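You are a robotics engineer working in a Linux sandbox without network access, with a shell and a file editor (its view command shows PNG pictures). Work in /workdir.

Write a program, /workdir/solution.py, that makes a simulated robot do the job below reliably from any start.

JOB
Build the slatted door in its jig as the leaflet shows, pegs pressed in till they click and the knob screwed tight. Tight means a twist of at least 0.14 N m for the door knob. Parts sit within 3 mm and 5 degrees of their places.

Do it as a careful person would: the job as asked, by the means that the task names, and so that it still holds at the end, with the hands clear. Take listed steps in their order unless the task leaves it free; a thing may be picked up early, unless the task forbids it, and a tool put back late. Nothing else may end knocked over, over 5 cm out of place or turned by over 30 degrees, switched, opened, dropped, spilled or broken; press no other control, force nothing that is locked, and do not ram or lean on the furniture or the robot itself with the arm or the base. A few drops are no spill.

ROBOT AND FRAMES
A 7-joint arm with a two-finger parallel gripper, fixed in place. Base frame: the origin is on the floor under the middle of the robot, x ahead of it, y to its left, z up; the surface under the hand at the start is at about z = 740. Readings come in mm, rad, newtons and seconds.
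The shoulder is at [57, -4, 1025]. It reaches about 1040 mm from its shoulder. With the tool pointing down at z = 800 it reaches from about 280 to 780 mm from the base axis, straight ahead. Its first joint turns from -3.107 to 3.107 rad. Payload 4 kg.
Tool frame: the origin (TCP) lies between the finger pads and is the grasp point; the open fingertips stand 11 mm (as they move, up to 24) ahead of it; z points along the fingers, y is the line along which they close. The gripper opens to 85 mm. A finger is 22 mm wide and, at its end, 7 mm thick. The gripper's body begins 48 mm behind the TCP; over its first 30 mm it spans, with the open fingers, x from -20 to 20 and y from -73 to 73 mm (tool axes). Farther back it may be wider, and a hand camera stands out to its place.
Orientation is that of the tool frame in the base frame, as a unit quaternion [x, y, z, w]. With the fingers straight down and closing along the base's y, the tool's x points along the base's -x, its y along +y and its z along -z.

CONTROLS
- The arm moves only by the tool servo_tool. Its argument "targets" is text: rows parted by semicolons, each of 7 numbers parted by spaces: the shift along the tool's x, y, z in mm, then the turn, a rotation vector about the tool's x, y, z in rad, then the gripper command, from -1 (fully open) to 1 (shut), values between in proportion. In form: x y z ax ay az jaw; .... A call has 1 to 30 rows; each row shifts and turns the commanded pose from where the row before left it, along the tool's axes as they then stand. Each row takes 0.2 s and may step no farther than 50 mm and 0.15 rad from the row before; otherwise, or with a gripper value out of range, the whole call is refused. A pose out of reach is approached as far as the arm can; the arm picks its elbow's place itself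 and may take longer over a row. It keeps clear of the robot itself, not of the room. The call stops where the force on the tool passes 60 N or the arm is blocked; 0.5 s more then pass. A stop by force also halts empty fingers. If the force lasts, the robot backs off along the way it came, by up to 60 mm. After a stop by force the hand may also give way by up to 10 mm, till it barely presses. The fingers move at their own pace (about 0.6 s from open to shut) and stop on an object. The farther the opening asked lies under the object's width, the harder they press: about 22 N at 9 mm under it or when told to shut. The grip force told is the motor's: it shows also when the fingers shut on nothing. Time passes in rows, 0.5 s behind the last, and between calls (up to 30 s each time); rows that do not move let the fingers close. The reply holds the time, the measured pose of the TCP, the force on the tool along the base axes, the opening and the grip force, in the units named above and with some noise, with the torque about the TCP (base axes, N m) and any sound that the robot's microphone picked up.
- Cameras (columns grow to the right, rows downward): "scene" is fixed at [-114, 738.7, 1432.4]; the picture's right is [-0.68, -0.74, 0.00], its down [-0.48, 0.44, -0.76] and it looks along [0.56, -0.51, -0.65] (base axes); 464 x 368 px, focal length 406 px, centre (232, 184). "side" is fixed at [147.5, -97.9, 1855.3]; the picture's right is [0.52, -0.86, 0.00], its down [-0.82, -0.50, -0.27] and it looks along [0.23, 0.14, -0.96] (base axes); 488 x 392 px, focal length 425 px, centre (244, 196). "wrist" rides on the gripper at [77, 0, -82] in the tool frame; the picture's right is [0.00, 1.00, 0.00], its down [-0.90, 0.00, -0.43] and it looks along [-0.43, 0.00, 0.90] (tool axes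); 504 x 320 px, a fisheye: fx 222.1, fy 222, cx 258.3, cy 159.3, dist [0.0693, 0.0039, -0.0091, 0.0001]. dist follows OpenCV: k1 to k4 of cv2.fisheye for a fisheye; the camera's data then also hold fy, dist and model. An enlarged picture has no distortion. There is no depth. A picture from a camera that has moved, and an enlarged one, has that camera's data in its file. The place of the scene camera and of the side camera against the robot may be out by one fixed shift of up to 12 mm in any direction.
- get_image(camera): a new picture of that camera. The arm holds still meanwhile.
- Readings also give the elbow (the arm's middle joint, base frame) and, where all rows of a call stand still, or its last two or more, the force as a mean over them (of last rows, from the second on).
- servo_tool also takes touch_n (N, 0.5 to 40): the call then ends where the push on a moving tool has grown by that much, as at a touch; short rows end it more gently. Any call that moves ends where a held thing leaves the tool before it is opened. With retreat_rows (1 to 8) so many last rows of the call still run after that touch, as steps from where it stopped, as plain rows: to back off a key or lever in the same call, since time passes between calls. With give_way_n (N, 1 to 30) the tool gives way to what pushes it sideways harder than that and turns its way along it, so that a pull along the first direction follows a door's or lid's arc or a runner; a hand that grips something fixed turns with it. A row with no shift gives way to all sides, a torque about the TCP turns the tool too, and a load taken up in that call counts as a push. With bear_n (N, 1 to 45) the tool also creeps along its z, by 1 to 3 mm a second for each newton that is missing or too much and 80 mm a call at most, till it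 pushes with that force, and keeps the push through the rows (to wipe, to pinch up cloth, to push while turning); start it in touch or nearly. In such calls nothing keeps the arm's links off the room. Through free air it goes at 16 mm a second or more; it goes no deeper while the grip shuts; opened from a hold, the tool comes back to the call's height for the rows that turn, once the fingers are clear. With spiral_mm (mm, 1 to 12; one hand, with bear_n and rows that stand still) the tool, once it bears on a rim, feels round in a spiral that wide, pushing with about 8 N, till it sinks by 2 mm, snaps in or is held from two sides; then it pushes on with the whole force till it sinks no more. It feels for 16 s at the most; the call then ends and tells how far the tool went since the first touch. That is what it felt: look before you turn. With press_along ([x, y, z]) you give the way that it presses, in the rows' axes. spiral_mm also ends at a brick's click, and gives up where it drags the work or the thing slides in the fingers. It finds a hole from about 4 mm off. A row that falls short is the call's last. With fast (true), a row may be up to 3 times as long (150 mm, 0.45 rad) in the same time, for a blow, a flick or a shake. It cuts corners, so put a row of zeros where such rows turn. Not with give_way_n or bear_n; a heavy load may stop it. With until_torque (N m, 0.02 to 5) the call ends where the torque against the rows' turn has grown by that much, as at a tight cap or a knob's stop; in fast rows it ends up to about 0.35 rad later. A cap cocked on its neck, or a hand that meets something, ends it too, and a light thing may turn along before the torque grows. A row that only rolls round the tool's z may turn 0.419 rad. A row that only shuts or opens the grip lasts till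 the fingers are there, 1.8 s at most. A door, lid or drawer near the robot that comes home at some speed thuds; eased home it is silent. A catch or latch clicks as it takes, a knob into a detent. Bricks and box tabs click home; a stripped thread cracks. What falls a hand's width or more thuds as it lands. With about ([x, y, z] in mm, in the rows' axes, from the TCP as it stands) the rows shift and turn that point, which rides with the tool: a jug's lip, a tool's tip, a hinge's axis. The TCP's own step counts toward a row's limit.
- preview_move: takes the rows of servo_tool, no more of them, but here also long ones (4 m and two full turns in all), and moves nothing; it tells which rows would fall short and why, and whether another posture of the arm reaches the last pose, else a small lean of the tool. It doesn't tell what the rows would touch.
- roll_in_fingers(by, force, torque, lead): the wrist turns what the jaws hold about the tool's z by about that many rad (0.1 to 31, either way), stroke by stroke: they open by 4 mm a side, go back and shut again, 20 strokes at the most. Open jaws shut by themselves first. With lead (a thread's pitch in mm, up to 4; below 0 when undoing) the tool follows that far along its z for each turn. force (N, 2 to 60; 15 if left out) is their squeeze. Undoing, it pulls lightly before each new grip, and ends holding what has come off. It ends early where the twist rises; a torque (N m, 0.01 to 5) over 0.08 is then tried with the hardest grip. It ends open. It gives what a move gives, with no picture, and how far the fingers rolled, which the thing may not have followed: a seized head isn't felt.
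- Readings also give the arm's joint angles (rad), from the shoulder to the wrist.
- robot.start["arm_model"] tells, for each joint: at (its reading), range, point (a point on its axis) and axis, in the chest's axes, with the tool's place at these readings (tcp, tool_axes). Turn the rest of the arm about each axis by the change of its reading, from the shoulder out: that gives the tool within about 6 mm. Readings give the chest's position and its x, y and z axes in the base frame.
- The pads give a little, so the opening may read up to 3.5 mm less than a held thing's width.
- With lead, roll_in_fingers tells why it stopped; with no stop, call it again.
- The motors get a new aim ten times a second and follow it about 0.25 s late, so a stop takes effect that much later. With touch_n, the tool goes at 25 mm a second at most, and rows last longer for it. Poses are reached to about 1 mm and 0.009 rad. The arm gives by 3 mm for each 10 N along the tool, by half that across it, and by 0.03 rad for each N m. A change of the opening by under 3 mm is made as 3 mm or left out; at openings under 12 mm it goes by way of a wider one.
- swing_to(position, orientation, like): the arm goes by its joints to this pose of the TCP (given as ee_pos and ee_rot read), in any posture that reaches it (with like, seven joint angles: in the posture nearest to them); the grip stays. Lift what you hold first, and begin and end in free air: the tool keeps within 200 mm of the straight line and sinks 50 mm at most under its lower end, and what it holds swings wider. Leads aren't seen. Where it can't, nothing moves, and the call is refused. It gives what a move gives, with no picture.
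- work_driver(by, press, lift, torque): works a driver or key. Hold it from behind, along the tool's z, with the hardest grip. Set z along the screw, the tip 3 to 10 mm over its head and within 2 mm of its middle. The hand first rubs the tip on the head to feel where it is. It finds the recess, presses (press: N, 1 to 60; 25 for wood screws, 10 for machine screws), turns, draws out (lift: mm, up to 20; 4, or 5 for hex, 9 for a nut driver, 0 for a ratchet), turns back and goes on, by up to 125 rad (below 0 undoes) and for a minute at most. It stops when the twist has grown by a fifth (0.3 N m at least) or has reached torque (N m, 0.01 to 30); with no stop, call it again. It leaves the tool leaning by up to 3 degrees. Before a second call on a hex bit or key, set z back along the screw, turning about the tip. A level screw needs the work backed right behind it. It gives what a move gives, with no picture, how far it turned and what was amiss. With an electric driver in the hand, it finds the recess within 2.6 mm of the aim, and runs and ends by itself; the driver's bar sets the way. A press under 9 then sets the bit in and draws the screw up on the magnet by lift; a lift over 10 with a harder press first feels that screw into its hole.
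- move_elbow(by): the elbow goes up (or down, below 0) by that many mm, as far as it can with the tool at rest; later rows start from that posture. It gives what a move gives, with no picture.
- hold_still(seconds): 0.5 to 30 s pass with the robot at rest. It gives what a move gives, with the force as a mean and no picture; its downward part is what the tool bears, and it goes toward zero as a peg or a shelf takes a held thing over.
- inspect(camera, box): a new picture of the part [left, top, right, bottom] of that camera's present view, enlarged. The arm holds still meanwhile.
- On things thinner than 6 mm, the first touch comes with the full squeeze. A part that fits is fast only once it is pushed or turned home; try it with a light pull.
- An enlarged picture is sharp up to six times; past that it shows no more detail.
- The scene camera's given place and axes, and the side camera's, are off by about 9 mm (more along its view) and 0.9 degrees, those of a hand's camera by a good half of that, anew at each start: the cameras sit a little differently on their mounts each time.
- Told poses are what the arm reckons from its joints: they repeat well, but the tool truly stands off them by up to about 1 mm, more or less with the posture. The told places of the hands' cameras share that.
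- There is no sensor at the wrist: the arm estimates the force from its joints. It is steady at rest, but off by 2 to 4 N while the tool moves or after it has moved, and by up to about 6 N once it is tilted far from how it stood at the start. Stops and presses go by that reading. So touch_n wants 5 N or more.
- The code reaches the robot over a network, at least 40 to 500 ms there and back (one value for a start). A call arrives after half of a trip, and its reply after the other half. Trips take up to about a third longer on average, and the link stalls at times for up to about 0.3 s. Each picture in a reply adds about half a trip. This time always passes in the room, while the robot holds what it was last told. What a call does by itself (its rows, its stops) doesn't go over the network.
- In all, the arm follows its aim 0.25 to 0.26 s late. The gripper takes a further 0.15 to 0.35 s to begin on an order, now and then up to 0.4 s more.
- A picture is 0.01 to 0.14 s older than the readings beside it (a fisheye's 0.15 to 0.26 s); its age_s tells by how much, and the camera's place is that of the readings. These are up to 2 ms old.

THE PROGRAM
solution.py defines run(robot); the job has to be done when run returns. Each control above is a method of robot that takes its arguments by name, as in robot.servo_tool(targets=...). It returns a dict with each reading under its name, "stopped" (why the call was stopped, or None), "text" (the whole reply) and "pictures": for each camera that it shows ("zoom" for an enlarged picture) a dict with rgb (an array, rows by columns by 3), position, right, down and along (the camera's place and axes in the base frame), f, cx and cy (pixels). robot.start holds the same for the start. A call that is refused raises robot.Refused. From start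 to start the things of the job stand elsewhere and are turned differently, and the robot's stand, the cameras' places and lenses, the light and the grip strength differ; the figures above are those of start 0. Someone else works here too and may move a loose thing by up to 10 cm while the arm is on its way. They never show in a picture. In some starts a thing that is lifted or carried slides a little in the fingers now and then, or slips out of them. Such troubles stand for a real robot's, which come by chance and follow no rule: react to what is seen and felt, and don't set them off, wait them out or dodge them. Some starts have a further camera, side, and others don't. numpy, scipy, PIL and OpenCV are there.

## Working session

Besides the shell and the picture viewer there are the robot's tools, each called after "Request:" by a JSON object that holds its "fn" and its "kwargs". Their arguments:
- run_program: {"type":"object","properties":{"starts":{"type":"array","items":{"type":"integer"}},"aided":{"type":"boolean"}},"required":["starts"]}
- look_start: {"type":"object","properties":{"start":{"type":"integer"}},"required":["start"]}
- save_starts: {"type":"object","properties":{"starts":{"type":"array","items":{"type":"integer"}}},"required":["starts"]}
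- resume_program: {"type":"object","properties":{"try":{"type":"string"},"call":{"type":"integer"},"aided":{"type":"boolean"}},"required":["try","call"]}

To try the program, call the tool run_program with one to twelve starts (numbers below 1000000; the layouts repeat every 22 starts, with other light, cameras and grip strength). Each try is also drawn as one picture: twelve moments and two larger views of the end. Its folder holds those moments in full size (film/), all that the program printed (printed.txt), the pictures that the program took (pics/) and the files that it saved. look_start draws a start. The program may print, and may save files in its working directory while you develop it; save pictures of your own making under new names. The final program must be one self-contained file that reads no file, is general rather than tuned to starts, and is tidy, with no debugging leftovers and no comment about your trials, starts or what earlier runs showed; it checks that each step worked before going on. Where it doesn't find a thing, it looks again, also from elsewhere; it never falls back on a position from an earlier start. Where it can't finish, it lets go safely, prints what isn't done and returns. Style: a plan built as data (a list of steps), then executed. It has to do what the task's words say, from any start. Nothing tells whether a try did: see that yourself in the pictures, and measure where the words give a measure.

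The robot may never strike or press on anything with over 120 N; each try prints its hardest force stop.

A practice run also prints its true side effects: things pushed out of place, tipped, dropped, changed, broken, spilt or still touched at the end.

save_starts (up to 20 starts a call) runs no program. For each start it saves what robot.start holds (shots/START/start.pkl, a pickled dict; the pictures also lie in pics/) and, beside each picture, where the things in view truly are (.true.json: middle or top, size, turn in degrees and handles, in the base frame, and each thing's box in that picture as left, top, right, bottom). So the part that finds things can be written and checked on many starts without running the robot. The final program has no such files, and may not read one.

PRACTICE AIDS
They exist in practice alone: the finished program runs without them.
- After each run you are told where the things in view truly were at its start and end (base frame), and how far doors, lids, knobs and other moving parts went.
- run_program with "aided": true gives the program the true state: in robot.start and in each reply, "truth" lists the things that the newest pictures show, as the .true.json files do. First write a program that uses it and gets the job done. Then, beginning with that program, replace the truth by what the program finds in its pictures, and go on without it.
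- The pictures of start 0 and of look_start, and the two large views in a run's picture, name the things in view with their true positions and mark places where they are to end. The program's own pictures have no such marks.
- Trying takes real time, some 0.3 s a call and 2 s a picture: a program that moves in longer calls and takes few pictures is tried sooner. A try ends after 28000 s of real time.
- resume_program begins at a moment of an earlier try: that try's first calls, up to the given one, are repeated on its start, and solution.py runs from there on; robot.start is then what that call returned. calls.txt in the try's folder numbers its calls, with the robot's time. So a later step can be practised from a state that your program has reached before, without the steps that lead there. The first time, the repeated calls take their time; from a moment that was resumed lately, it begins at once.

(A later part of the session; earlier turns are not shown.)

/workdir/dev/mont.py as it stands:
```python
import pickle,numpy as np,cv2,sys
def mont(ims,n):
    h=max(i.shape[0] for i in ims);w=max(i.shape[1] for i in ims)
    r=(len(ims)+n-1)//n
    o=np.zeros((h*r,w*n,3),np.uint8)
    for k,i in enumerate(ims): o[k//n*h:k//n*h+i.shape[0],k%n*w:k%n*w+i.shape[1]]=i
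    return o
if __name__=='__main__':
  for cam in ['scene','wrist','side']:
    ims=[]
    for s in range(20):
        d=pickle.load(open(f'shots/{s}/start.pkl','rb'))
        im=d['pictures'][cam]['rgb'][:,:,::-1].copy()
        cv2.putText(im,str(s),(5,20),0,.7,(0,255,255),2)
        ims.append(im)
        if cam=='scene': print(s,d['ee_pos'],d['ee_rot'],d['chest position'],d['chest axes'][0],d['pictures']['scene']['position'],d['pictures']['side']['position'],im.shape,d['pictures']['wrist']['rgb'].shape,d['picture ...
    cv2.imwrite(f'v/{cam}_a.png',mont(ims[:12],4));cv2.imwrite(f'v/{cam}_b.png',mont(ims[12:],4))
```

```bash
cd /workdir; cat dev/src/e_arm.py dev/src/f_bench.py; cat dev/core.py
```

```text
# ---------------------------------------------------------------- the arm

SHOULDER = np.array([60.0, 0.0, 1025.0])
UPPER_ARM, FOREARM, WRIST_TO_TOOL = 420.8, 314.4, 309.5
DOWN = turn(y=np.pi)
WIDE_OPEN = 85.2
COLUMN = Body(Shape([lathe(((0, 75), (420, 75)), sides=12)], spacing=40.0), shift(SHOULDER[0], 0, TABLE))


class Trouble(Exception):
    """Something did not go as meant; the step may be tried again."""


def posture(pose):
    """The joint angles that reach the pose with the elbow straight up."""
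    wrist = pose[:3, 3] - WRIST_TO_TOOL * pose[:3, 2] - SHOULDER
    swivel = np.arctan2(wrist[1], wrist[0])
    elbow = np.arccos(np.clip((wrist @ wrist - UPPER_ARM ** 2 - FOREARM ** 2) / (2 * UPPER_ARM * FOREARM), -1, 1))
    lift = np.arctan2(np.hypot(*wrist[:2]), wrist[2])
    lift -= np.arctan2(FOREARM * np.sin(elbow), UPPER_ARM + FOREARM * np.cos(elbow))
    rest = turn(y=-lift - elbow) @ turn(z=-swivel) @ pose
    return np.array([swivel, lift, 0, elbow, -np.arctan2(rest[1, 2], rest[0, 2]),
                     np.arccos(rest[2, 2].clip(-1, 1)), -np.arctan2(-rest[2, 1], rest[2, 0])])


def leeway(pose):
    """How far the pose keeps the joints from their stops and the wrist from lining up."""
    q = posture(pose)
    return min(q[3] - 0.3, 2.47 - q[3], 2.5 - abs(q[4]), q[5] - 0.25, 1.97 - q[5], 2.75 - abs(q[6]))


def stance(pose):
    """A pose as reach, bearing and height from the shoulder's axis, two leans and a spin."""
    x, y = pose[:2, 3] - SHOULDER[:2]
    local = turn(z=-np.arctan2(y, x)) @ pose
    axis = np.cross(-UP, local[:3, 2])
    lean = unit(axis) * np.arctan2(np.linalg.norm(axis), -local[2, 2])
    near = posture(pose)[6] + np.pi
    spin = near + wrap(heading(turn(*-lean) @ local @ DOWN) - near)
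    return np.array([np.hypot(x, y), np.arctan2(y, x), pose[2, 3], lean[0], lean[1], spin])


def from_stance(values):
    reach, bearing, z, sideways, inward, spin = values
    return flat(*SHOULDER[:2], z, bearing) @ shift(reach) @ turn(sideways, inward) @ turn(z=spin) @ DOWN


def sweep(stances, step=36.0):
    """Poses, a row apart, along a way through the stances that starts and ends gently."""
    path = []
    for a, b in zip(stances, stances[1:]):
        probes = [from_stance(a + (b - a) * share) for share in np.linspace(0, 1, 5)]
        rows = max(max(gap / step, angle / 0.125) for gap, angle in map(apart, probes, probes[1:])) * 4
        if rows > 0.01:
            path += [from_stance(a + (b - a) * share) for share in eased(rows)]
    return path


def eased(rows):
    steps = np.r_[0.5, np.ones(max(0, int(np.ceil(rows)) - 1)), 0.5]
    return steps.cumsum() / steps.sum()


def straight(a, b, step):
    gap, angle = apart(a, b)
    return [between(a, b, share) for share in eased(max(gap / step, angle / min(0.125, 0.012 * step)))]


def clearance(poses, opening, things, load=None, enough=25.0):
    """The least gap that the arm, and a load in its hand, keeps from the things and the table."""
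    poses = np.array(poses)
    movers = [(hand_shape(round(opening)), poses)] + ([(load.shape, poses @ load.pose)] if load else [])
    least = enough
    for shape, places in movers:
        points = (shape.outline @ places[:, :3, :3].transpose(0, 2, 1) + places[:, None, :3, 3]).reshape(-1, 3)
        least = min(least, points[:, 2].min() - TABLE)
        low = points[points[:, 2] < TABLE + 70 + enough]
        for thing in (*things, COLUMN):
            tall = thing.shape.radius > 220
            local = carry(inverse(thing.pose), points if tall else low)
            local = local[((local > thing.shape.low - enough) & (local < thing.shape.high + enough)).all(1)]
            if len(local):
                into = np.linalg.inv(places) @ thing.pose
                corners = thing.shape.corners @ into[:, :3, :3].transpose(0, 2, 1) + into[:, None, :3, 3]
                least = min(least, thing.shape.gap(local).min(), shape.gap(corners).min())
    forearms = np.vstack([forearm(pose) for pose in poses[::2]])
    gaps = [thing.shape.gap(carry(inverse(thing.pose), forearms)).min() - 65 for thing in things if thing.shape is LEAFLET]
    return min([least, *gaps])


def forearm(pose):
    swivel, lift = posture(pose)[:2]
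    elbow = SHOULDER + carry(turn(z=swivel) @ turn(y=lift), UPPER_ARM * UP)
    return np.linspace(elbow, carry(pose, -WRIST_TO_TOOL * UP), 10)


def plan_way(start, goal, opening, things, load=None):
    """The lowest way from one pose to another that keeps clear of the things."""
    a, b = stance(start), stance(goal)
    wanted = min(18.0, 0.8 * clearance([start, goal], opening, things, load))
    ways = []
    for rise, reach in sorted(product((0, 35, 80, 150, 240, 330), (900, 560, 450, 350)), key=lambda w: w[0] - w[1] / 3):
        high = [np.r_[end[:2], max(a[2], b[2]) + rise, end[3:]] for end in (a, b)]
        drawn = [np.r_[np.clip(end[0], 330, reach), end[1:3], 0, 0, end[5]] for end in high]
        for vias in ([[], high] if reach == 900 else [[high[0], *drawn, high[1]], drawn]):
            path = sweep([a, *vias, b]) or [goal]
            joints = np.array([posture(pose) for pose in (start, *path)])
            if min(map(leeway, path)) > min(leeway(start), leeway(goal), 0) - 0.08 and abs(np.diff(joints, axis=0)).max() < 0.5:
                gap = clearance(path, opening, things, load)
                if gap >= wanted:
                    return path
                ways.append((gap, path))
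    gap, path = max(ways, key=lambda way: way[0], default=(0, None))
    if gap < min(3.0, wanted / 2) or path is None:
        raise Trouble("no clear way")
    return path


class Arm:
    """Sends the tool along paths of poses, and keeps track of the pose that it was last told."""

    def __init__(self, robot):
        self.robot, self.jaw, self.heard = robot, -1.0, ""
        self.read(robot.start)
        self.aim = self.pose

    def read(self, reply):
        self.pose = frame(reply["ee_pos"], Rotation.from_quat(reply["ee_rot"]).as_matrix())
        self.opening, self.force = reply["grip_width"], np.array(reply["ft_force"])
        self.stopped, self.text = reply.get("stopped"), reply.get("text", "")
        self.heard += self.text

    def follow(self, path, **options):
        """Runs the path and tells whether it came to its end."""
        for first in range(0, len(path), 30):
            part = path[first:first + 30]
            rows = [[*to_motion(inverse(a) @ b), self.jaw] for a, b in zip([self.aim, *part], part)]
            self.read(self.robot.servo_tool(targets=";".join(" ".join(f"{v:.5f}" for v in row) for row in rows), **options))
            gap, angle = apart(self.pose, part[-1])
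            if self.stopped or "bear_n" in options or gap > 20 or angle > 0.1:
                self.aim = self.pose
                return False
            self.aim = part[-1]
        return True

    def move(self, path):
        """Runs a path through free air, and comes to rest."""
        if not self.follow([*path, path[-1]]):
            raise Trouble(f"the arm stopped short ({self.stopped})")
        self.aim = between(self.aim, self.pose, 0.5)

    def line(self, goal, step=20.0):
        self.move(straight(self.aim, goal, step))

    def feel(self, goal, step, force):
        """Moves toward the goal until the tool is pushed back; tells whether it got there."""
        return self.follow(straight(self.aim, goal, step), touch_n=force)

    def set_jaw(self, opening):
        """The opening that the fingers take with the next rows."""
        self.jaw = float(np.clip(1 - 2 * opening / WIDE_OPEN, -1, 1))

    def grip(self, opening):
        self.set_jaw(opening)
        self.follow([self.aim] * 2)

    def swing(self, goal):
        self.read(self.robot.swing_to(position=goal[:3, 3].tolist(), like=posture(goal).tolist(),
                                      orientation=Rotation.from_matrix(goal[:3, :3]).as_quat().tolist()))
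        self.aim = self.pose


# ---------------------------------------------------------------- what is where

STOCK = [JIG, LEAFLET, BLOCK, KNOB_STILE, HINGE_STILE, NARROW_RAIL, WIDE_RAIL, STRIP, STRIP] + [SLAT] * 7
SMALL_STOCK = [PEG] * 4 + [KNOB]
FIXED = (1e-3,) * 3 + (1e-5,) * 3
SEATED = (0.7, 0.7, 0.1, 0.0007, 0.0007, 0.004)
FREE = (3, 3, 4, 0.05, 0.05, 0.05)
GRIPPED, SLID = (1.0, 0.4, 0.7, 0.004, 0.01, 0.004), (10, 0.4, 6, 0.004, 0.2, 0.004)
SLIDES = [(np.eye(4), GRIPPED, (2, 1.2, 0.8))] + [(shift(x, 0, z) @ turn(y=pitch), SLID, (5, 2.5, 1.2, 0.8)) for x, z, pitch in (
    (0, 0, 0), (0, 5, 0), (0, 0, 0.15), (0, 0, -0.15), (7, 0, 0), (-7, 0, 0), (0, 0, 0.3), (0, 0, -0.3))]
SURVEY_BOX, NEAR_BOX = [110, 0, 406, 290], [98, 0, 418, 320]
BEARINGS = np.linspace(1.35, -1.35, 6)


def lookout(bearing):
    return from_stance([500, bearing, 1100, 0, -0.44, np.pi])


def overlooking(point, spin):
    """The tool's pose, spun from its usual heading, in which the camera looks straight down on the point."""
    toward = np.arctan2(*(point - SHOULDER)[1::-1])
    return flat(*point[:2], TABLE + 250, toward + np.pi + spin) @ DOWN @ turn(y=0.44) @ shift(-34, 0, 0)


class Bench:
    """The things on the table as the wrist camera has shown them."""

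    def __init__(self, robot, arm):
        self.robot, self.arm, self.things, self.load = robot, arm, [], None
        self.fisheye = robot.start["pictures"]["wrist"]
        self.told_mount = inverse(arm.pose) @ self.camera_pose(self.fisheye)
        self.lens = Lens(self.told_mount)
        self.drift = np.eye(4)

    @staticmethod
    def camera_pose(picture):
        axes = np.array([picture[name] for name in ("right", "down", "along")]).T
        return frame(picture["position"], Rotation.from_matrix(axes).as_matrix())

    def all(self, shape, built=None):
        return [thing for thing in self.things if thing.shape is shape and built in (None, thing.built)]

    @property
    def jig(self):
        return self.all(JIG)[0]

    @property
    def standing(self):
        return [thing for thing in self.things if not thing.held]

    def picture(self, region=NEAR_BOX):
        picture = self.robot.inspect(camera="wrist", box=region)["pictures"]["zoom"]
        tool = frame(self.arm.pose[:3, 3], (self.camera_pose(picture) @ inverse(self.told_mount))[:3, :3])
        opening = self.load.width if self.load else self.arm.opening
        return View(picture, tool, Body(hand_shape(round(opening, 1)), np.eye(4), FIXED, held=True), self.lens)

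    def close_up(self, point, size):
        """A picture of so many mm round a point."""
        seen = carry(inverse(self.arm.pose @ self.lens.mount), point)
        angle = np.arctan2(np.hypot(*seen[:2]), seen[2])
        angle *= 1 + sum(k * angle ** (2 * n + 2) for n, k in enumerate(self.fisheye["dist"]))
        pixel = unit(seen[:2]) * angle * self.fisheye["f"] + (self.fisheye["cx"], self.fisheye["cy"])
        half = min(size / 2 / np.linalg.norm(seen) * self.fisheye["f"], 150)
        pixel = pixel.clip(half, np.array(self.fisheye["rgb"].shape[1::-1]) - half)
        return self.picture([int(v) for v in (*(pixel - half), *(pixel + half))])

    def travel(self, goal):
        opening = self.load.width if self.load else max(self.arm.opening, WIDE_OPEN * (1 - self.arm.jaw) / 2)
        self.arm.move(plan_way(self.arm.aim, goal, opening, self.standing, self.load))

    def overview(self, bearings):
        """Pictures of the table from above, toward those bearings."""
        views = []
        for bearing in bearings:
            self.travel(lookout(bearing))
            views.append(self.picture(SURVEY_BOX))
            views[-1].hand = views[0].hand
        return views

    def survey(self):
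        """Looks over the whole table, calibrates the camera and finds the things."""
        arm = self.arm
        arm.line(shift(z=max(0.0, 1130 - arm.pose[2, 3])) @ arm.aim, 30)
        bearings = BEARINGS * (1 if stance(arm.pose)[1] > 0 else -1)
        arm.swing(raised(lookout(bearings[0]), 30))
        views = self.overview(bearings)
        fit(views, [views[0].hand], reaches=(12, 8, 4, 2, 1), calibrate=True)
        self.things = find(views, STOCK, [], 2.5)
        fit(views, [*self.things, views[0].hand], reaches=(6, 3, 1.5, 1), calibrate=True)
        self.complete(views)
        if not self.all(JIG):
            raise Trouble("the jig is not to be seen")
        self.orient_jig(views)
        for spin in (-np.pi / 2, np.pi / 2)[::1 if bearings[-1] < 0 else -1]:
            self.travel(overlooking(self.jig.centre, spin))
            views.append(self.picture(SURVEY_BOX))
            views[-1].hand = views[0].hand
        fit(views, [*self.things, views[0].hand], reaches=(3, 1.5, 1), calibrate=True)
        self.jig.pose = flat(*self.jig.pose[:2, 3], TABLE + JIG_FLOOR, heading(self.jig.pose))
        self.jig.built = True

    def missing(self, stock):
        framed = FRAME_PLACES if self.all(FRAME) else ()
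        return [shape for shape in dict.fromkeys(stock) if shape not in framed
                for _ in range(stock.count(shape) - len(self.all(shape)))]

    def complete(self, views):
        """Adds the things that are still missing, where the views show them."""
        for stock in (STOCK, SMALL_STOCK):
            self.things += find(views, self.missing(stock), self.things)
        slats = self.all(SLAT)
        if len(slats) == 7 and not self.all(RACK):
            middle = np.mean([slat.centre for slat in slats], axis=0)
            self.things.append(Body(RACK, flat(*middle[:2], TABLE, heading(slats[0].pose) + np.pi / 2)))

    def search(self, point):
        """Looks for missing things round the point, and then everywhere."""
        self.arm.set_jaw(WIDE_OPEN)
        toward = np.arctan2(*(point - SHOULDER)[1::-1])
        for bearings in (toward + np.array([-0.25, 0.25]), BEARINGS * (1 if toward > 0 else -1)):
            views = self.overview(bearings)
            for body in [thing for thing in self.things if not thing.built and thing.shape is not RACK]:
                self.confirm(views, body)
            self.complete(views)
            log("search", [v.n for v in views], "missing", [NAMES[s] for s in self.missing(STOCK + SMALL_STOCK)])
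            if not self.missing(STOCK + SMALL_STOCK):
                break

    def confirm(self, views, body):
        """Follows a loose thing that has shifted a little, and forgets one that the views contradict."""
        trial, others = Body(body.shape, body.pose), [thing for thing in self.things if thing is not body]
        if max(view.agreement(trial, others)[1] for view in views) > 0.08 * len(body.shape.edges):
            fit(views, [trial], others, (4, 2, 1))
            shares, counts = np.array([view.agreement(trial, others, 1.0) for view in views]).T
            log("confirm", NAMES[body.shape], shares, counts, mo(inverse(body.pose) @ trial.pose))
            if shares @ counts > 0.55 * counts.sum():
                body.pose = trial.pose
            else:
                self.things.remove(body)

    def orient_jig(self, views):
        """Turns the jig's frame so that the red fence is on its knob side."""
        def redness(y):
            points = carry(self.jig.pose, [(x, y, FENCE) for x in np.linspace(-135, 135, 28)])
            values = []
            for view in views:
                pixels = view.pixels(points)
                columns, rows = pixels[view.inside(pixels)].astype(int).T
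                values += list(view.toned(WALNUT)[rows, columns])
            return np.percentile(values or [0], 75)

        if redness(120) > redness(-120):
            self.jig.pose = self.jig.pose @ turn(z=np.pi)

    def join_frame(self):
        """From now on the stiles and rails are taken as one rigid thing."""
        self.things = [thing for thing in self.things if thing.shape not in FRAME_PLACES]
        self.things.append(Body(FRAME, self.jig.pose, SEATED))
        self.things[-1].built = True

    def spot(self, body):
        """Looks at a loose part from near; tells whether it lies about where it was."""
        view = self.close_up(body.centre, 2 * body.shape.radius + 70)
        trial = Body(body.shape, body.pose, body.play)
        others = [thing for thing in self.things if thing is not body]
        fit([view], [trial], others, (5, 2.5, 1.2, 0.7))
        share, count = view.agreement(trial, others)
        log("spot", NAMES[body.shape], view.n, "%.2f/%d" % (share, count), mo(inverse(body.pose) @ trial.pose))
        if share < 0.6:
            found = find([view], [body.shape], others)
            if not found:
                return False
            trial = found[0]
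        body.pose, self.drift = trial.pose, view.told @ inverse(view.tool)
        return True

    def gauge_door(self, view):
        """Fits the door's frame to the view, and notes how the arm's reckoning differs from the bench's here."""
        parts = [part for shape in (FRAME, *FRAME_PLACES) for part in self.all(shape, built=True)]
        before = [p.pose for p in parts]
        fit([view], parts, self.things, (4, 2, 1, 0.6))
        self.drift = view.told @ inverse(view.tool)
        log("door", view.n, "drift", mo(inverse(view.tool) @ view.told), *["%s %.2f/%d %s" % (NAMES[p.shape][:4], *view.agreement(p, self.things), (inverse(b) @ p.pose)[:3, 3]) for p, b in zip(parts, before) if view.agreement(p, self.things)[1]])

    def gauge_load(self, view):
        """Finds how the held part sits between the pads, where it may have slid and swivelled."""
        body = self.load
        others = [thing for thing in self.things if thing is not body]
        pads = shift(z=tip_length(body.width) - 6)
        rated = []
        for slid, play, reaches in SLIDES:
            trial = Body(body.shape, pads @ slid @ inverse(pads) @ body.pose, play, held=True)
            trial.tone = ANY_TONE if body.tone == WALNUT else body.tone
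            fit([view], [trial], others, reaches)
            rated.append((view.agreement(trial, others, 0.5)[0] + 0.08 * (not rated), trial.pose))
            if len(rated) > 1 and max(share for share, _ in rated) > 0.85:
                break
        share, pose = max(rated, key=lambda pair: pair[0])
        log("held", view.n, np.array([r[0] for r in rated]), mo(inverse(pads) @ pose @ inverse(body.pose) @ pads))
        body.pose = pose
import glob,pickle,json,sys,time
for _f in sorted(glob.glob('/workdir/dev/src/[a-z]_*.py')): exec(compile(open(_f).read(),_f,'exec'))
sys.path.insert(0,'/workdir/dev')
from mont import mont
np.set_printoptions(precision=2,suppress=True,linewidth=200)
CR=Rotation.from_matrix(np.array([[0,1,0],[-.903,0,-.4297],[-.4297,0,.903]]).T).as_matrix()
MOUNT0=frame((77,0,-82),CR)
def oldviews(run,lens):
    o=[]
    for p in pickle.load(open(f'/workdir/runs/{run}/pics.pkl','rb')):
        if 'dist' in p: continue
        R=Rotation.from_matrix(np.array([p['right'],p['down'],p['along']]).T).as_matrix()@CR.T
        o.append(View(p,frame(p['T'][:3,3],R),Body(hand_shape(p['grip']),np.eye(4),(1e-3,)*3+(1e-5,)*3,True),lens))
    return o
def draw(view,bodies,others=(),s=2,reach=None):
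    im=cv2.resize(view.rgb[:,:,::-1].astype(np.uint8),None,fx=s,fy=s,interpolation=cv2.INTER_CUBIC)
    for b in bodies:
        sm=view.visible(b,[*bodies,*others])
        if not len(sm.points): continue
        px=(view.pixels(carry(b.at(view.tool),sm.points))+.5)*s-.5
        off,cl=view.match(b,sm,reach or 1.2);sc=view.edges(b.at(view.tool),sm)[3]
        for p,o,c,k in zip(px,off,cl,sc):
            col=(255,255,0) if c>.25 and abs(o)<max(.4,.8/k) else (0,255,255) if c>.25 else (255,0,255)
            cv2.circle(im,tuple(int(x) for x in np.round(p*16)),12,col,-1,cv2.LINE_AA,4)
    return im
def show(ims,n,name='m'): cv2.imwrite(f'/workdir/v/{name}.png',mont(ims,n))
def pp(T): m=to_motion(T);return '%.2f %.2f %.2f | tilt %.1f %.1f mrad yaw %.2f'%(*m[:3],T[2,0]*1e3,T[2,1]*1e3,np.degrees(heading(T)))
NAMES={v:k for k,v in list(globals().items()) if isinstance(v,Shape)}
SH={v:k for k,v in NAMES.items()}
def loadview(run,n,lens=None):
    d=pickle.load(open(f'/workdir/runs/{run}/view{n:03d}.pkl','rb'))
    v=View(dict(rgb=d['rgb'],f=d['f'],cx=d['c'][0]+.5,cy=d['c'][1]+.5),d['tool'],Body(hand_shape(round(d['opening'],1)),np.eye(4),FIXED,True),lens or Lens(d['mount']))
    v.things=[];v.n=n
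    for nm,pose,held,built,tone,play in d['things']:
        b=Body(SH[nm],pose,play,held);b.built=built;b.tone=tone;v.things.append(b)
    return v
def mo(T): return to_motion(T)*[1,1,1,1e3,1e3,1e3]
cv2.setNumThreads(1)

def log(*a): print('  ',*a)
LOOSE=Body(PEG,None).play
```

Request:
{"fn": "run_program", "kwargs": {"starts": [0,1,6,16], "aided": true}}

```text
start 0: the program ran to its end; ended at 906 s after 495 calls; force stops 0; side effects: lv bead0 is still touched; picture: runs/014_start0/film.png
truly, at the start (base frame, mm): knob stile middle [430.0, 265.0, 761.0], turned -3.0 degrees; hinge stile middle [410.0, 340.0, 760.0], turned -2.0 degrees; narrow door rail middle [359.0, 413.0, 755.0], turned -91.0 degrees; wide door rail middle [374.0, 535.0, 755.0], turned -118.0 degrees; door slat middle [630.0, -135.0, 762.0], turned -92.0 degrees; door slat middle [630.0, -170.0, 762.0], turned -92.0 degrees; door slat middle [631.0, -205.0, 762.0], turned -89.0 degrees; door slat middle [632.0, -240.0, 762.0], turned -89.0 degrees; door slat middle [632.0, -275.0, 762.0], turned -89.0 degrees; door slat middle [633.0, -310.0, 762.0], turned -89.0 degrees; door slat middle [633.0, -345.0, 762.0], turned -90.0 degrees; cover strip middle [335.0, -232.0, 745.0], turned -86.0 degrees; cover strip middle [407.0, -256.0, 745.0], turned -84.0 degrees; walnut peg middle [706.0, 504.0, 747.0], turned 60.0 degrees; walnut peg middle [683.0, 550.0, 747.0], turned -8.0 degrees; walnut peg middle [648.0, 373.0, 747.0], turned -135.0 degrees
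truly, at the end (base frame, mm): knob stile middle [346.0, 45.0, 773.0], turned -90.0 degrees; hinge stile middle [523.0, 45.0, 772.0], turned -90.0 degrees; narrow door rail middle [433.0, 166.0, 767.0], turned -90.0 degrees; wide door rail middle [433.0, -71.0, 767.0], turned 90.0 degrees; door slat middle [433.0, 128.0, 769.0], turned 90.0 degrees; door slat middle [433.0, 102.0, 769.0], turned 90.0 degrees; door slat middle [440.0, 71.0, 773.0], turned 74.0 degrees; door slat middle [433.0, 50.0, 769.0], turned 90.0 degrees; door slat middle [432.0, 24.0, 769.0], turned 90.0 degrees; door slat middle [432.0, -2.0, 769.0], turned 90.0 degrees; door slat middle [433.0, -40.0, 782.0], turned 68.0 degrees; cover strip middle [510.0, 11.0, 854.0], turned -90.0 degrees; cover strip middle [407.0, -256.0, 745.0], turned -84.0 degrees; walnut peg middle [346.0, 166.0, 774.0], turned 12.0 degrees; walnut peg middle [346.0, -71.0, 774.0], turned 70.0 degrees; walnut peg middle [521.0, -71.0, 774.0], turned -131.0 degrees
the hinge side's cover strip: the part does not go in
the hinge side's cover strip: the part does not go in
the hinge side's cover strip: the part does not go in
the hinge side's cover strip: the part does not go in
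the hinge side's cover strip: the part does not go in
the hinge side's cover strip: the part does not go in
GAVE UP the hinge side's cover strip it did not work in several attempts
END call 495 t 905.8 real 1458

start 1: the program ran to its end; ended at 805 s after 359 calls; force stops 0; side effects: lv knob on the floor; picture: runs/014_start1/film.png
truly, at the start (base frame, mm): knob stile middle [437.0, 93.0, 760.0], turned 178.0 degrees; hinge stile middle [411.0, 203.0, 760.0], turned 0.0 degrees; narrow door rail middle [362.0, 292.0, 755.0], turned -102.0 degrees; wide door rail middle [381.0, 409.0, 755.0], turned -79.0 degrees; door slat middle [497.0, -341.0, 762.0], turned -141.0 degrees; door slat middle [505.0, -375.0, 762.0], turned -141.0 degrees; door slat middle [512.0, -409.0, 762.0], turned -138.0 degrees; door slat middle [520.0, -444.0, 762.0], turned -138.0 degrees; door slat middle [528.0, -478.0, 762.0], turned -138.0 degrees; door slat middle [536.0, -512.0, 762.0], turned -138.0 degrees; door slat middle [543.0, -546.0, 762.0], turned -140.0 degrees; cover strip middle [360.0, -400.0, 745.0], turned -110.0 degrees; cover strip middle [260.0, -349.0, 745.0], turned 73.0 degrees; walnut peg middle [594.0, 186.0, 747.0], turned 136.0 degrees; walnut peg middle [593.0, 221.0, 747.0], turned 135.0 degrees; walnut peg middle [652.0, 389.0, 747.0], turned 157.0 degrees
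truly, at the end (base frame, mm): knob stile middle [346.0, -105.0, 773.0], turned -90.0 degrees; hinge stile middle [523.0, -105.0, 772.0], turned -90.0 degrees; narrow door rail middle [433.0, 16.0, 767.0], turned -90.0 degrees; wide door rail middle [433.0, -221.0, 767.0], turned -90.0 degrees; door slat middle [433.0, -23.0, 769.0], turned 90.0 degrees; door slat middle [434.0, -49.0, 769.0], turned 90.0 degrees; door slat middle [434.0, -75.0, 769.0], turned 90.0 degrees; door slat middle [433.0, -101.0, 769.0], turned 90.0 degrees; door slat middle [433.0, -127.0, 769.0], turned 90.0 degrees; door slat middle [433.0, -153.0, 769.0], turned 90.0 degrees; door slat middle [433.0, -179.0, 769.0], turned 90.0 degrees; cover strip middle [356.0, -100.0, 787.0], turned -90.0 degrees; cover strip middle [511.0, -100.0, 787.0], turned -90.0 degrees; walnut peg middle [520.0, 16.0, 774.0], turned 79.0 degrees; walnut peg middle [346.0, -221.0, 774.0], turned 48.0 degrees; walnut peg middle [520.0, -221.0, 774.0], turned 101.0 degrees
END call 359 t 804.5 real 1119

start 6: the program ran to its end; ended at 770 s after 351 calls; force stops 0; side effects: none; picture: runs/014_start6/film.png
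truly, at the start (base frame, mm): knob stile middle [403.0, 231.0, 761.0], turned -2.0 degrees; hinge stile middle [423.0, 301.0, 760.0], turned 0.0 degrees; narrow door rail middle [376.0, 363.0, 755.0], turned -91.0 degrees; wide door rail middle [460.0, 555.0, 755.0], turned -89.0 degrees; door slat middle [529.0, -208.0, 762.0], turned -180.0 degrees; door slat middle [525.0, -243.0, 762.0], turned -180.0 degrees; door slat middle [521.0, -278.0, 762.0], turned -180.0 degrees; door slat middle [517.0, -313.0, 762.0], turned -180.0 degrees; door slat middle [513.0, -347.0, 762.0], turned -180.0 degrees; door slat middle [509.0, -382.0, 762.0], turned -180.0 degrees; door slat middle [505.0, -417.0, 762.0], turned -180.0 degrees; cover strip middle [331.0, -289.0, 745.0], turned -105.0 degrees; cover strip middle [532.0, -486.0, 745.0], turned 180.0 degrees; walnut peg middle [428.0, 463.0, 747.0], turned 149.0 degrees; walnut peg middle [662.0, 389.0, 747.0], turned -96.0 degrees; walnut peg middle [313.0, 512.0, 747.0], turned -105.0 degrees
truly, at the end (base frame, mm): knob stile middle [346.0, -5.0, 773.0], turned -90.0 degrees; hinge stile middle [523.0, -4.0, 772.0], turned -90.0 degrees; narrow door rail middle [433.0, 116.0, 767.0], turned -90.0 degrees; wide door rail middle [433.0, -121.0, 767.0], turned 90.0 degrees; door slat middle [433.0, 78.0, 769.0], turned 90.0 degrees; door slat middle [434.0, 52.0, 769.0], turned 90.0 degrees; door slat middle [523.0, -286.0, 761.0], turned 77.0 degrees; door slat middle [433.0, 26.0, 769.0], turned 90.0 degrees; door slat middle [434.0, 0.0, 769.0], turned 90.0 degrees; door slat middle [433.0, -26.0, 769.0], turned 90.0 degrees; door slat middle [433.0, -52.0, 769.0], turned 90.0 degrees; cover strip middle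 [331.0, -289.0, 745.0], turned -105.0 degrees; cover strip middle [532.0, -486.0, 745.0], turned 180.0 degrees; walnut peg middle [520.0, 117.0, 774.0], turned -78.0 degrees; walnut peg middle [346.0, -121.0, 774.0], turned -123.0 degrees; walnut peg middle [346.0, 116.0, 774.0], turned -10.0 degrees
the narrow rail: the arm stopped short (stopped in row 4: the held thing left the tool; the commanded pose is now the measured one)
peg 4: the arm stopped short (stopped in row 5: the held thing left the tool; the commanded pose is now the measured one)
slat 3: the arm stopped short (stopped in row 7: the held thing left the tool; the commanded pose is now the measured one)
slat 7: the part was not where it had been
slat 7: the part was not where it had been
slat 7: no such part can be reached
slat 7: no such part can be reached
slat 7: no such part can be reached
slat 7: no such part can be reached
GAVE UP slat 7 it did not work in several attempts
END call 351 t 769.7 real 985

start 16: the program ran to its end; ended at 357 s after 154 calls; force stops 0; side effects: none; picture: runs/014_start16/film.png
truly, at the start (base frame, mm): knob stile middle [194.0, 479.0, 761.0], turned 43.0 degrees; hinge stile middle [181.0, 583.0, 760.0], turned 45.0 degrees; narrow door rail middle [61.0, 572.0, 755.0], turned -39.0 degrees; wide door rail middle [-4.0, 686.0, 755.0], turned 106.0 degrees; door slat middle [585.0, 297.0, 762.0], turned -46.0 degrees; door slat middle [609.0, 272.0, 762.0], turned -46.0 degrees; door slat middle [634.0, 247.0, 762.0], turned -43.0 degrees; door slat middle [658.0, 222.0, 762.0], turned -43.0 degrees; door slat middle [683.0, 197.0, 762.0], turned -43.0 degrees; door slat middle [707.0, 171.0, 762.0], turned -94.0 degrees;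 door slat middle [731.0, 146.0, 762.0], turned -112.0 degrees; cover strip middle [495.0, 66.0, 745.0], turned -66.0 degrees; cover strip middle [566.0, 132.0, 745.0], turned -35.0 degrees; walnut peg middle [311.0, 610.0, 747.0], turned 140.0 degrees; walnut peg middle [373.0, 783.0, 747.0], turned 59.0 degrees; walnut peg middle [179.0, 865.0, 747.0], turned 132.0 degrees
truly, at the end (base frame, mm): knob stile middle [319.0, 312.0, 773.0], turned -45.0 degrees; hinge stile middle [441.0, 434.0, 773.0], turned -45.0 degrees; narrow door rail middle [61.0, 572.0, 755.0], turned -39.0 degrees; wide door rail middle [-4.0, 686.0, 755.0], turned 106.0 degrees; door slat middle [585.0, 297.0, 762.0], turned -46.0 degrees; door slat middle [609.0, 272.0, 762.0], turned -46.0 degrees; door slat middle [634.0, 247.0, 762.0], turned -43.0 degrees; door slat middle [658.0, 222.0, 762.0], turned -43.0 degrees; door slat middle [683.0, 197.0, 762.0], turned -43.0 degrees; door slat middle [707.0, 171.0, 762.0], turned -94.0 degrees; door slat middle [731.0, 146.0, 762.0], turned -112.0 degrees; cover strip middle [495.0, 66.0, 745.0], turned -66.0 degrees; cover strip middle [566.0, 132.0, 745.0], turned -35.0 degrees; walnut peg middle [311.0, 610.0, 747.0], turned 140.0 degrees; walnut peg middle [373.0, 783.0, 747.0], turned 59.0 degrees; walnut peg middle [179.0, 865.0, 747.0], turned 132.0 degrees
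the hinge stile: the arm stopped short (stopped in row 15: the held thing left the tool; the commanded pose is now the measured one)
the hinge stile: no such part is to be seen
the hinge stile: no such part is to be seen
the hinge stile: no such part is to be seen
the hinge stile: no such part is to be seen
the hinge stile: no such part is to be seen
GAVE UP the hinge stile it did not work in several attempts
END call 154 t 357.1 real 475
```

```bash
cd /workdir; awk '/STEP 9 /,/STEP 12 /' runs/014_start0/log.txt | cut -c1-260
```

```text
   STEP 9 slat 1 call 189 t 411.9 real 573
   spot SLAT 51 1.00/150 [-0.7 0.0 -0.0 | 0 0 2]
   choice 11.1 [6.   7.   3.14 3.  ] stance [570.89  -0.24 789.42  -0.     0.     3.4 ] q [-0.24  0.88  0.    1.36  0.    0.9   0.26]
   gripped 6.0 err [0.2 -0.1 0.2 | -4 -2 0] [0.5 0.5 1.6]
   TRUTH before SLAT d [0.4 0.2 0.3] yaw 90.0 180 tilt 130 40
   held 52 [0.82 0.73 0.76 0.73 0.73 0.61 0.73 0.62 0.74] [-0.3 -0.1 -0.1 | -0 -1 0]
   door 52 drift [-0.6 0.3 -0.5 | -1 0 -0] FRAM 0.91/245 [0.16 0.79 0.02]
   down [ 0.4 -2.9  0.5] [0.1 0.2 2.9 | 1 3 -3] None
   TRUTH before SLAT d [0.  0.2 0.6] yaw 91.0 -180 tilt 130 40
   held 53 [0.89 0.81] [-0.1 0.3 -0.1 | 0 1 -4]
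   proud 3.1 short 3
   door 54 drift [-0.1 0.2 -0.2 | -0 1 1] FRAM 0.94/268 [0.01 0.17 0.01]
   check 54 0.88/144 [-0.7 0.1 0.3 | -0 -7 -2]
   check 54 0.83/146 [-0.8 0.1 2.8 | -1 -2 -2]
   TRUTH placed SLAT d [-0.6 -0.3 -0.7] yaw 90.0 -180 tilt 130 40
   misfit 1.1
   STEP 10 slat 2 call 206 t 446.9 real 621
   spot SLAT 55 1.00/150 [-0.3 0.6 -0.0 | 0 0 1]
   choice 11.7 [6 7 0 3] stance [594.61  -0.29 789.37  -0.     0.     3.45] q [-0.29  0.93  0.    1.25  0.    0.96  0.31]
   gripped 6.0 err [0.3 -0.2 0.5 | -0 -0 6] [-0.4  0.7  0.8]
   TRUTH before SLAT d [ 0.1 -0.4 -0.6] yaw 90.0 -180 tilt 49 40
   held 56 [1.08 1.  ] [-0.8 -0.1 -0.2 | -0 -0 -1]
   door 56 drift [-0.1 -0.2 -0.2 | -0 -0 0] FRAM 0.94/262 [ 0.01 -0.13  0.01]
   down [-0.3 -3.2  0.1] [0.3 -0.3 2.6 | 2 -1 -1] None
   TRUTH before SLAT d [ 0.6 -0.1  0.1] yaw 90.0 -180 tilt 50 40
   held 57 [0.91 0.83] [0.1 -0.0 0.1 | 0 3 -1]
   proud 2.7 short 3
   door 58 drift [-0.1 -0.1 -0.4 | -1 -0 0] FRAM 0.95/329 [ 0.24 -0.08  0.01]
   check 58 0.89/141 [1.0 0.3 0.9 | -2 2 -1]
   check 58 0.83/147 [0.8 0.2 2.7 | -3 2 -1]
   TRUTH placed SLAT d [ 1.3  0.6 -1.1] yaw 90.0 -180 tilt 50 40
   misfit 1.5
   STEP 11 slat 3 call 223 t 481.9 real 664
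   spot SLAT 59 1.00/150 [0.4 0.2 -0.1 | -0 -0 1]
   choice 11.7 [6 7 0 3] stance [606.02  -0.34 789.27  -0.     0.     3.5 ] q [-0.34  0.95  0.    1.2   0.    1.    0.36]
   gripped 6.0 err [-0.1 0.0 0.2 | -4 4 -5] [1.1 0.9 0.8]
   TRUTH before SLAT d [-0.  -0.3 -0.4] yaw 90.0 -180 tilt 130 40
   held 60 [0.66 0.62 0.63 0.61 0.7  0.62 0.62 0.62 0.7 ] [2.0 -0.0 -6.6 | -0 -147 -0]
   TRUTH after SLAT d [-0.7 -0.2  6.3] yaw 90.0 175 tilt 130 41
   door 60 drift [0.0 0.1 -0.2 | 3 2 2] FRAM 0.93/358 [ 0.08 -0.02  0.  ]
   [511.1] [436.5, 49.4, 801.1] 6.0 stopped in row 30: TOUCH
   down [-0.6 -1.2  2.6] [0.2 -0.0 20.7 | -4 -0 3] stopped in row 30: the force on the tool changed by as much 
   TRUTH before SLAT d [-0.4 -0.2  5.7] yaw 110.0 -180 tilt 130 40
   held 61 [0.66 0.65 0.74 0.7  0.65 0.76 0.68 0.8  0.6 ] [1.9 0.2 2.9 | 0 245 -2]
   TRUTH after SLAT d [-2.8 -0.3  3.1] yaw 110.0 -171 tilt 130 42
   proud 36.6 short 3
   TRUTH before SLAT d [-1.9 -0.5  3. ] yaw 89.0 -180 tilt 130 40
   held 62 [0.66 0.61 0.62 0.56 0.63 0.61 0.57 0.57 0.7 ] [-0.2 -0.1 -4.1 | 0 -209 1]
   TRUTH after SLAT d [-0.6 -0.4  6.6] yaw 89.0 173 tilt 130 41
   door 62 drift [-0.1 0.3 -0.2 | -0 1 1] FRAM 0.93/360 [-0.17  0.17  0.01]
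   [523.5] [436.6, 49.7, 801.1] 6.0 stopped in row 30: TOUCH
   down [-0.2 -1.3  2.8] [0.7 0.2 21.5 | -1 4 -4] stopped in row 30: the force on the tool changed by as much 
   TRUTH before SLAT d [-0.3 -0.5  6.5] yaw 109.0 180 tilt 130 40
   held 63 [0.65 0.66 0.76 0.85] [4.3 0.1 3.2 | 0 222 -0]
   TRUTH after SLAT d [-4.9 -0.6  3.7] yaw 109.0 -172 tilt 130 42
   proud 35.4 short 3
   TRUTH before SLAT d [-5.4 -0.2  3.4] yaw 91.0 -180 tilt 130 40
   held 64 [0.75 0.64 0.64 0.57 0.66 0.59 0.64 0.57 0.74] [-0.1 -0.0 0.1 | -0 -2 -1]
   door 64 drift [-0.0 0.2 -0.2 | 0 1 0] FRAM 0.93/350 [-0.06  0.02  0.01]
   [537.0] [436.1, 51.6, 799.3] 6.0 stopped in row 6: TOUCH
   down [ 0.7 -0.8  4.2] [0.8 -0.3 15.2 | -8 7 4] stopped in row 6: the force on the tool changed by as much a
   TRUTH before SLAT d [-6.7 -0.3  1.5] yaw 69.0 -180 tilt 131 40
   held 65 [0.77 0.73 0.66 0.7  0.73 0.63 0.7  0.69 0.69] [0.1 -0.2 0.1 | 0 -4 3]
   proud 15.8 short 3
   door 66 drift [-0.0 0.3 -0.4 | 0 -0 -0] FRAM 0.90/405 [ 0.11 -0.03  0.01]
   check 66 0.19/150 [0.2 -0.3 5.4 | -4 38 -6]
   check 66 0.68/150 [0.9 -0.2 18.5 | -3 48 -5]
   TRUTH placed SLAT d [ 5.9  2.7 -2.9] yaw 70.0 178 tilt 134 40
   misfit 22.0
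   STEP 12 slat 4 call 252 t 541.8 real 772
```

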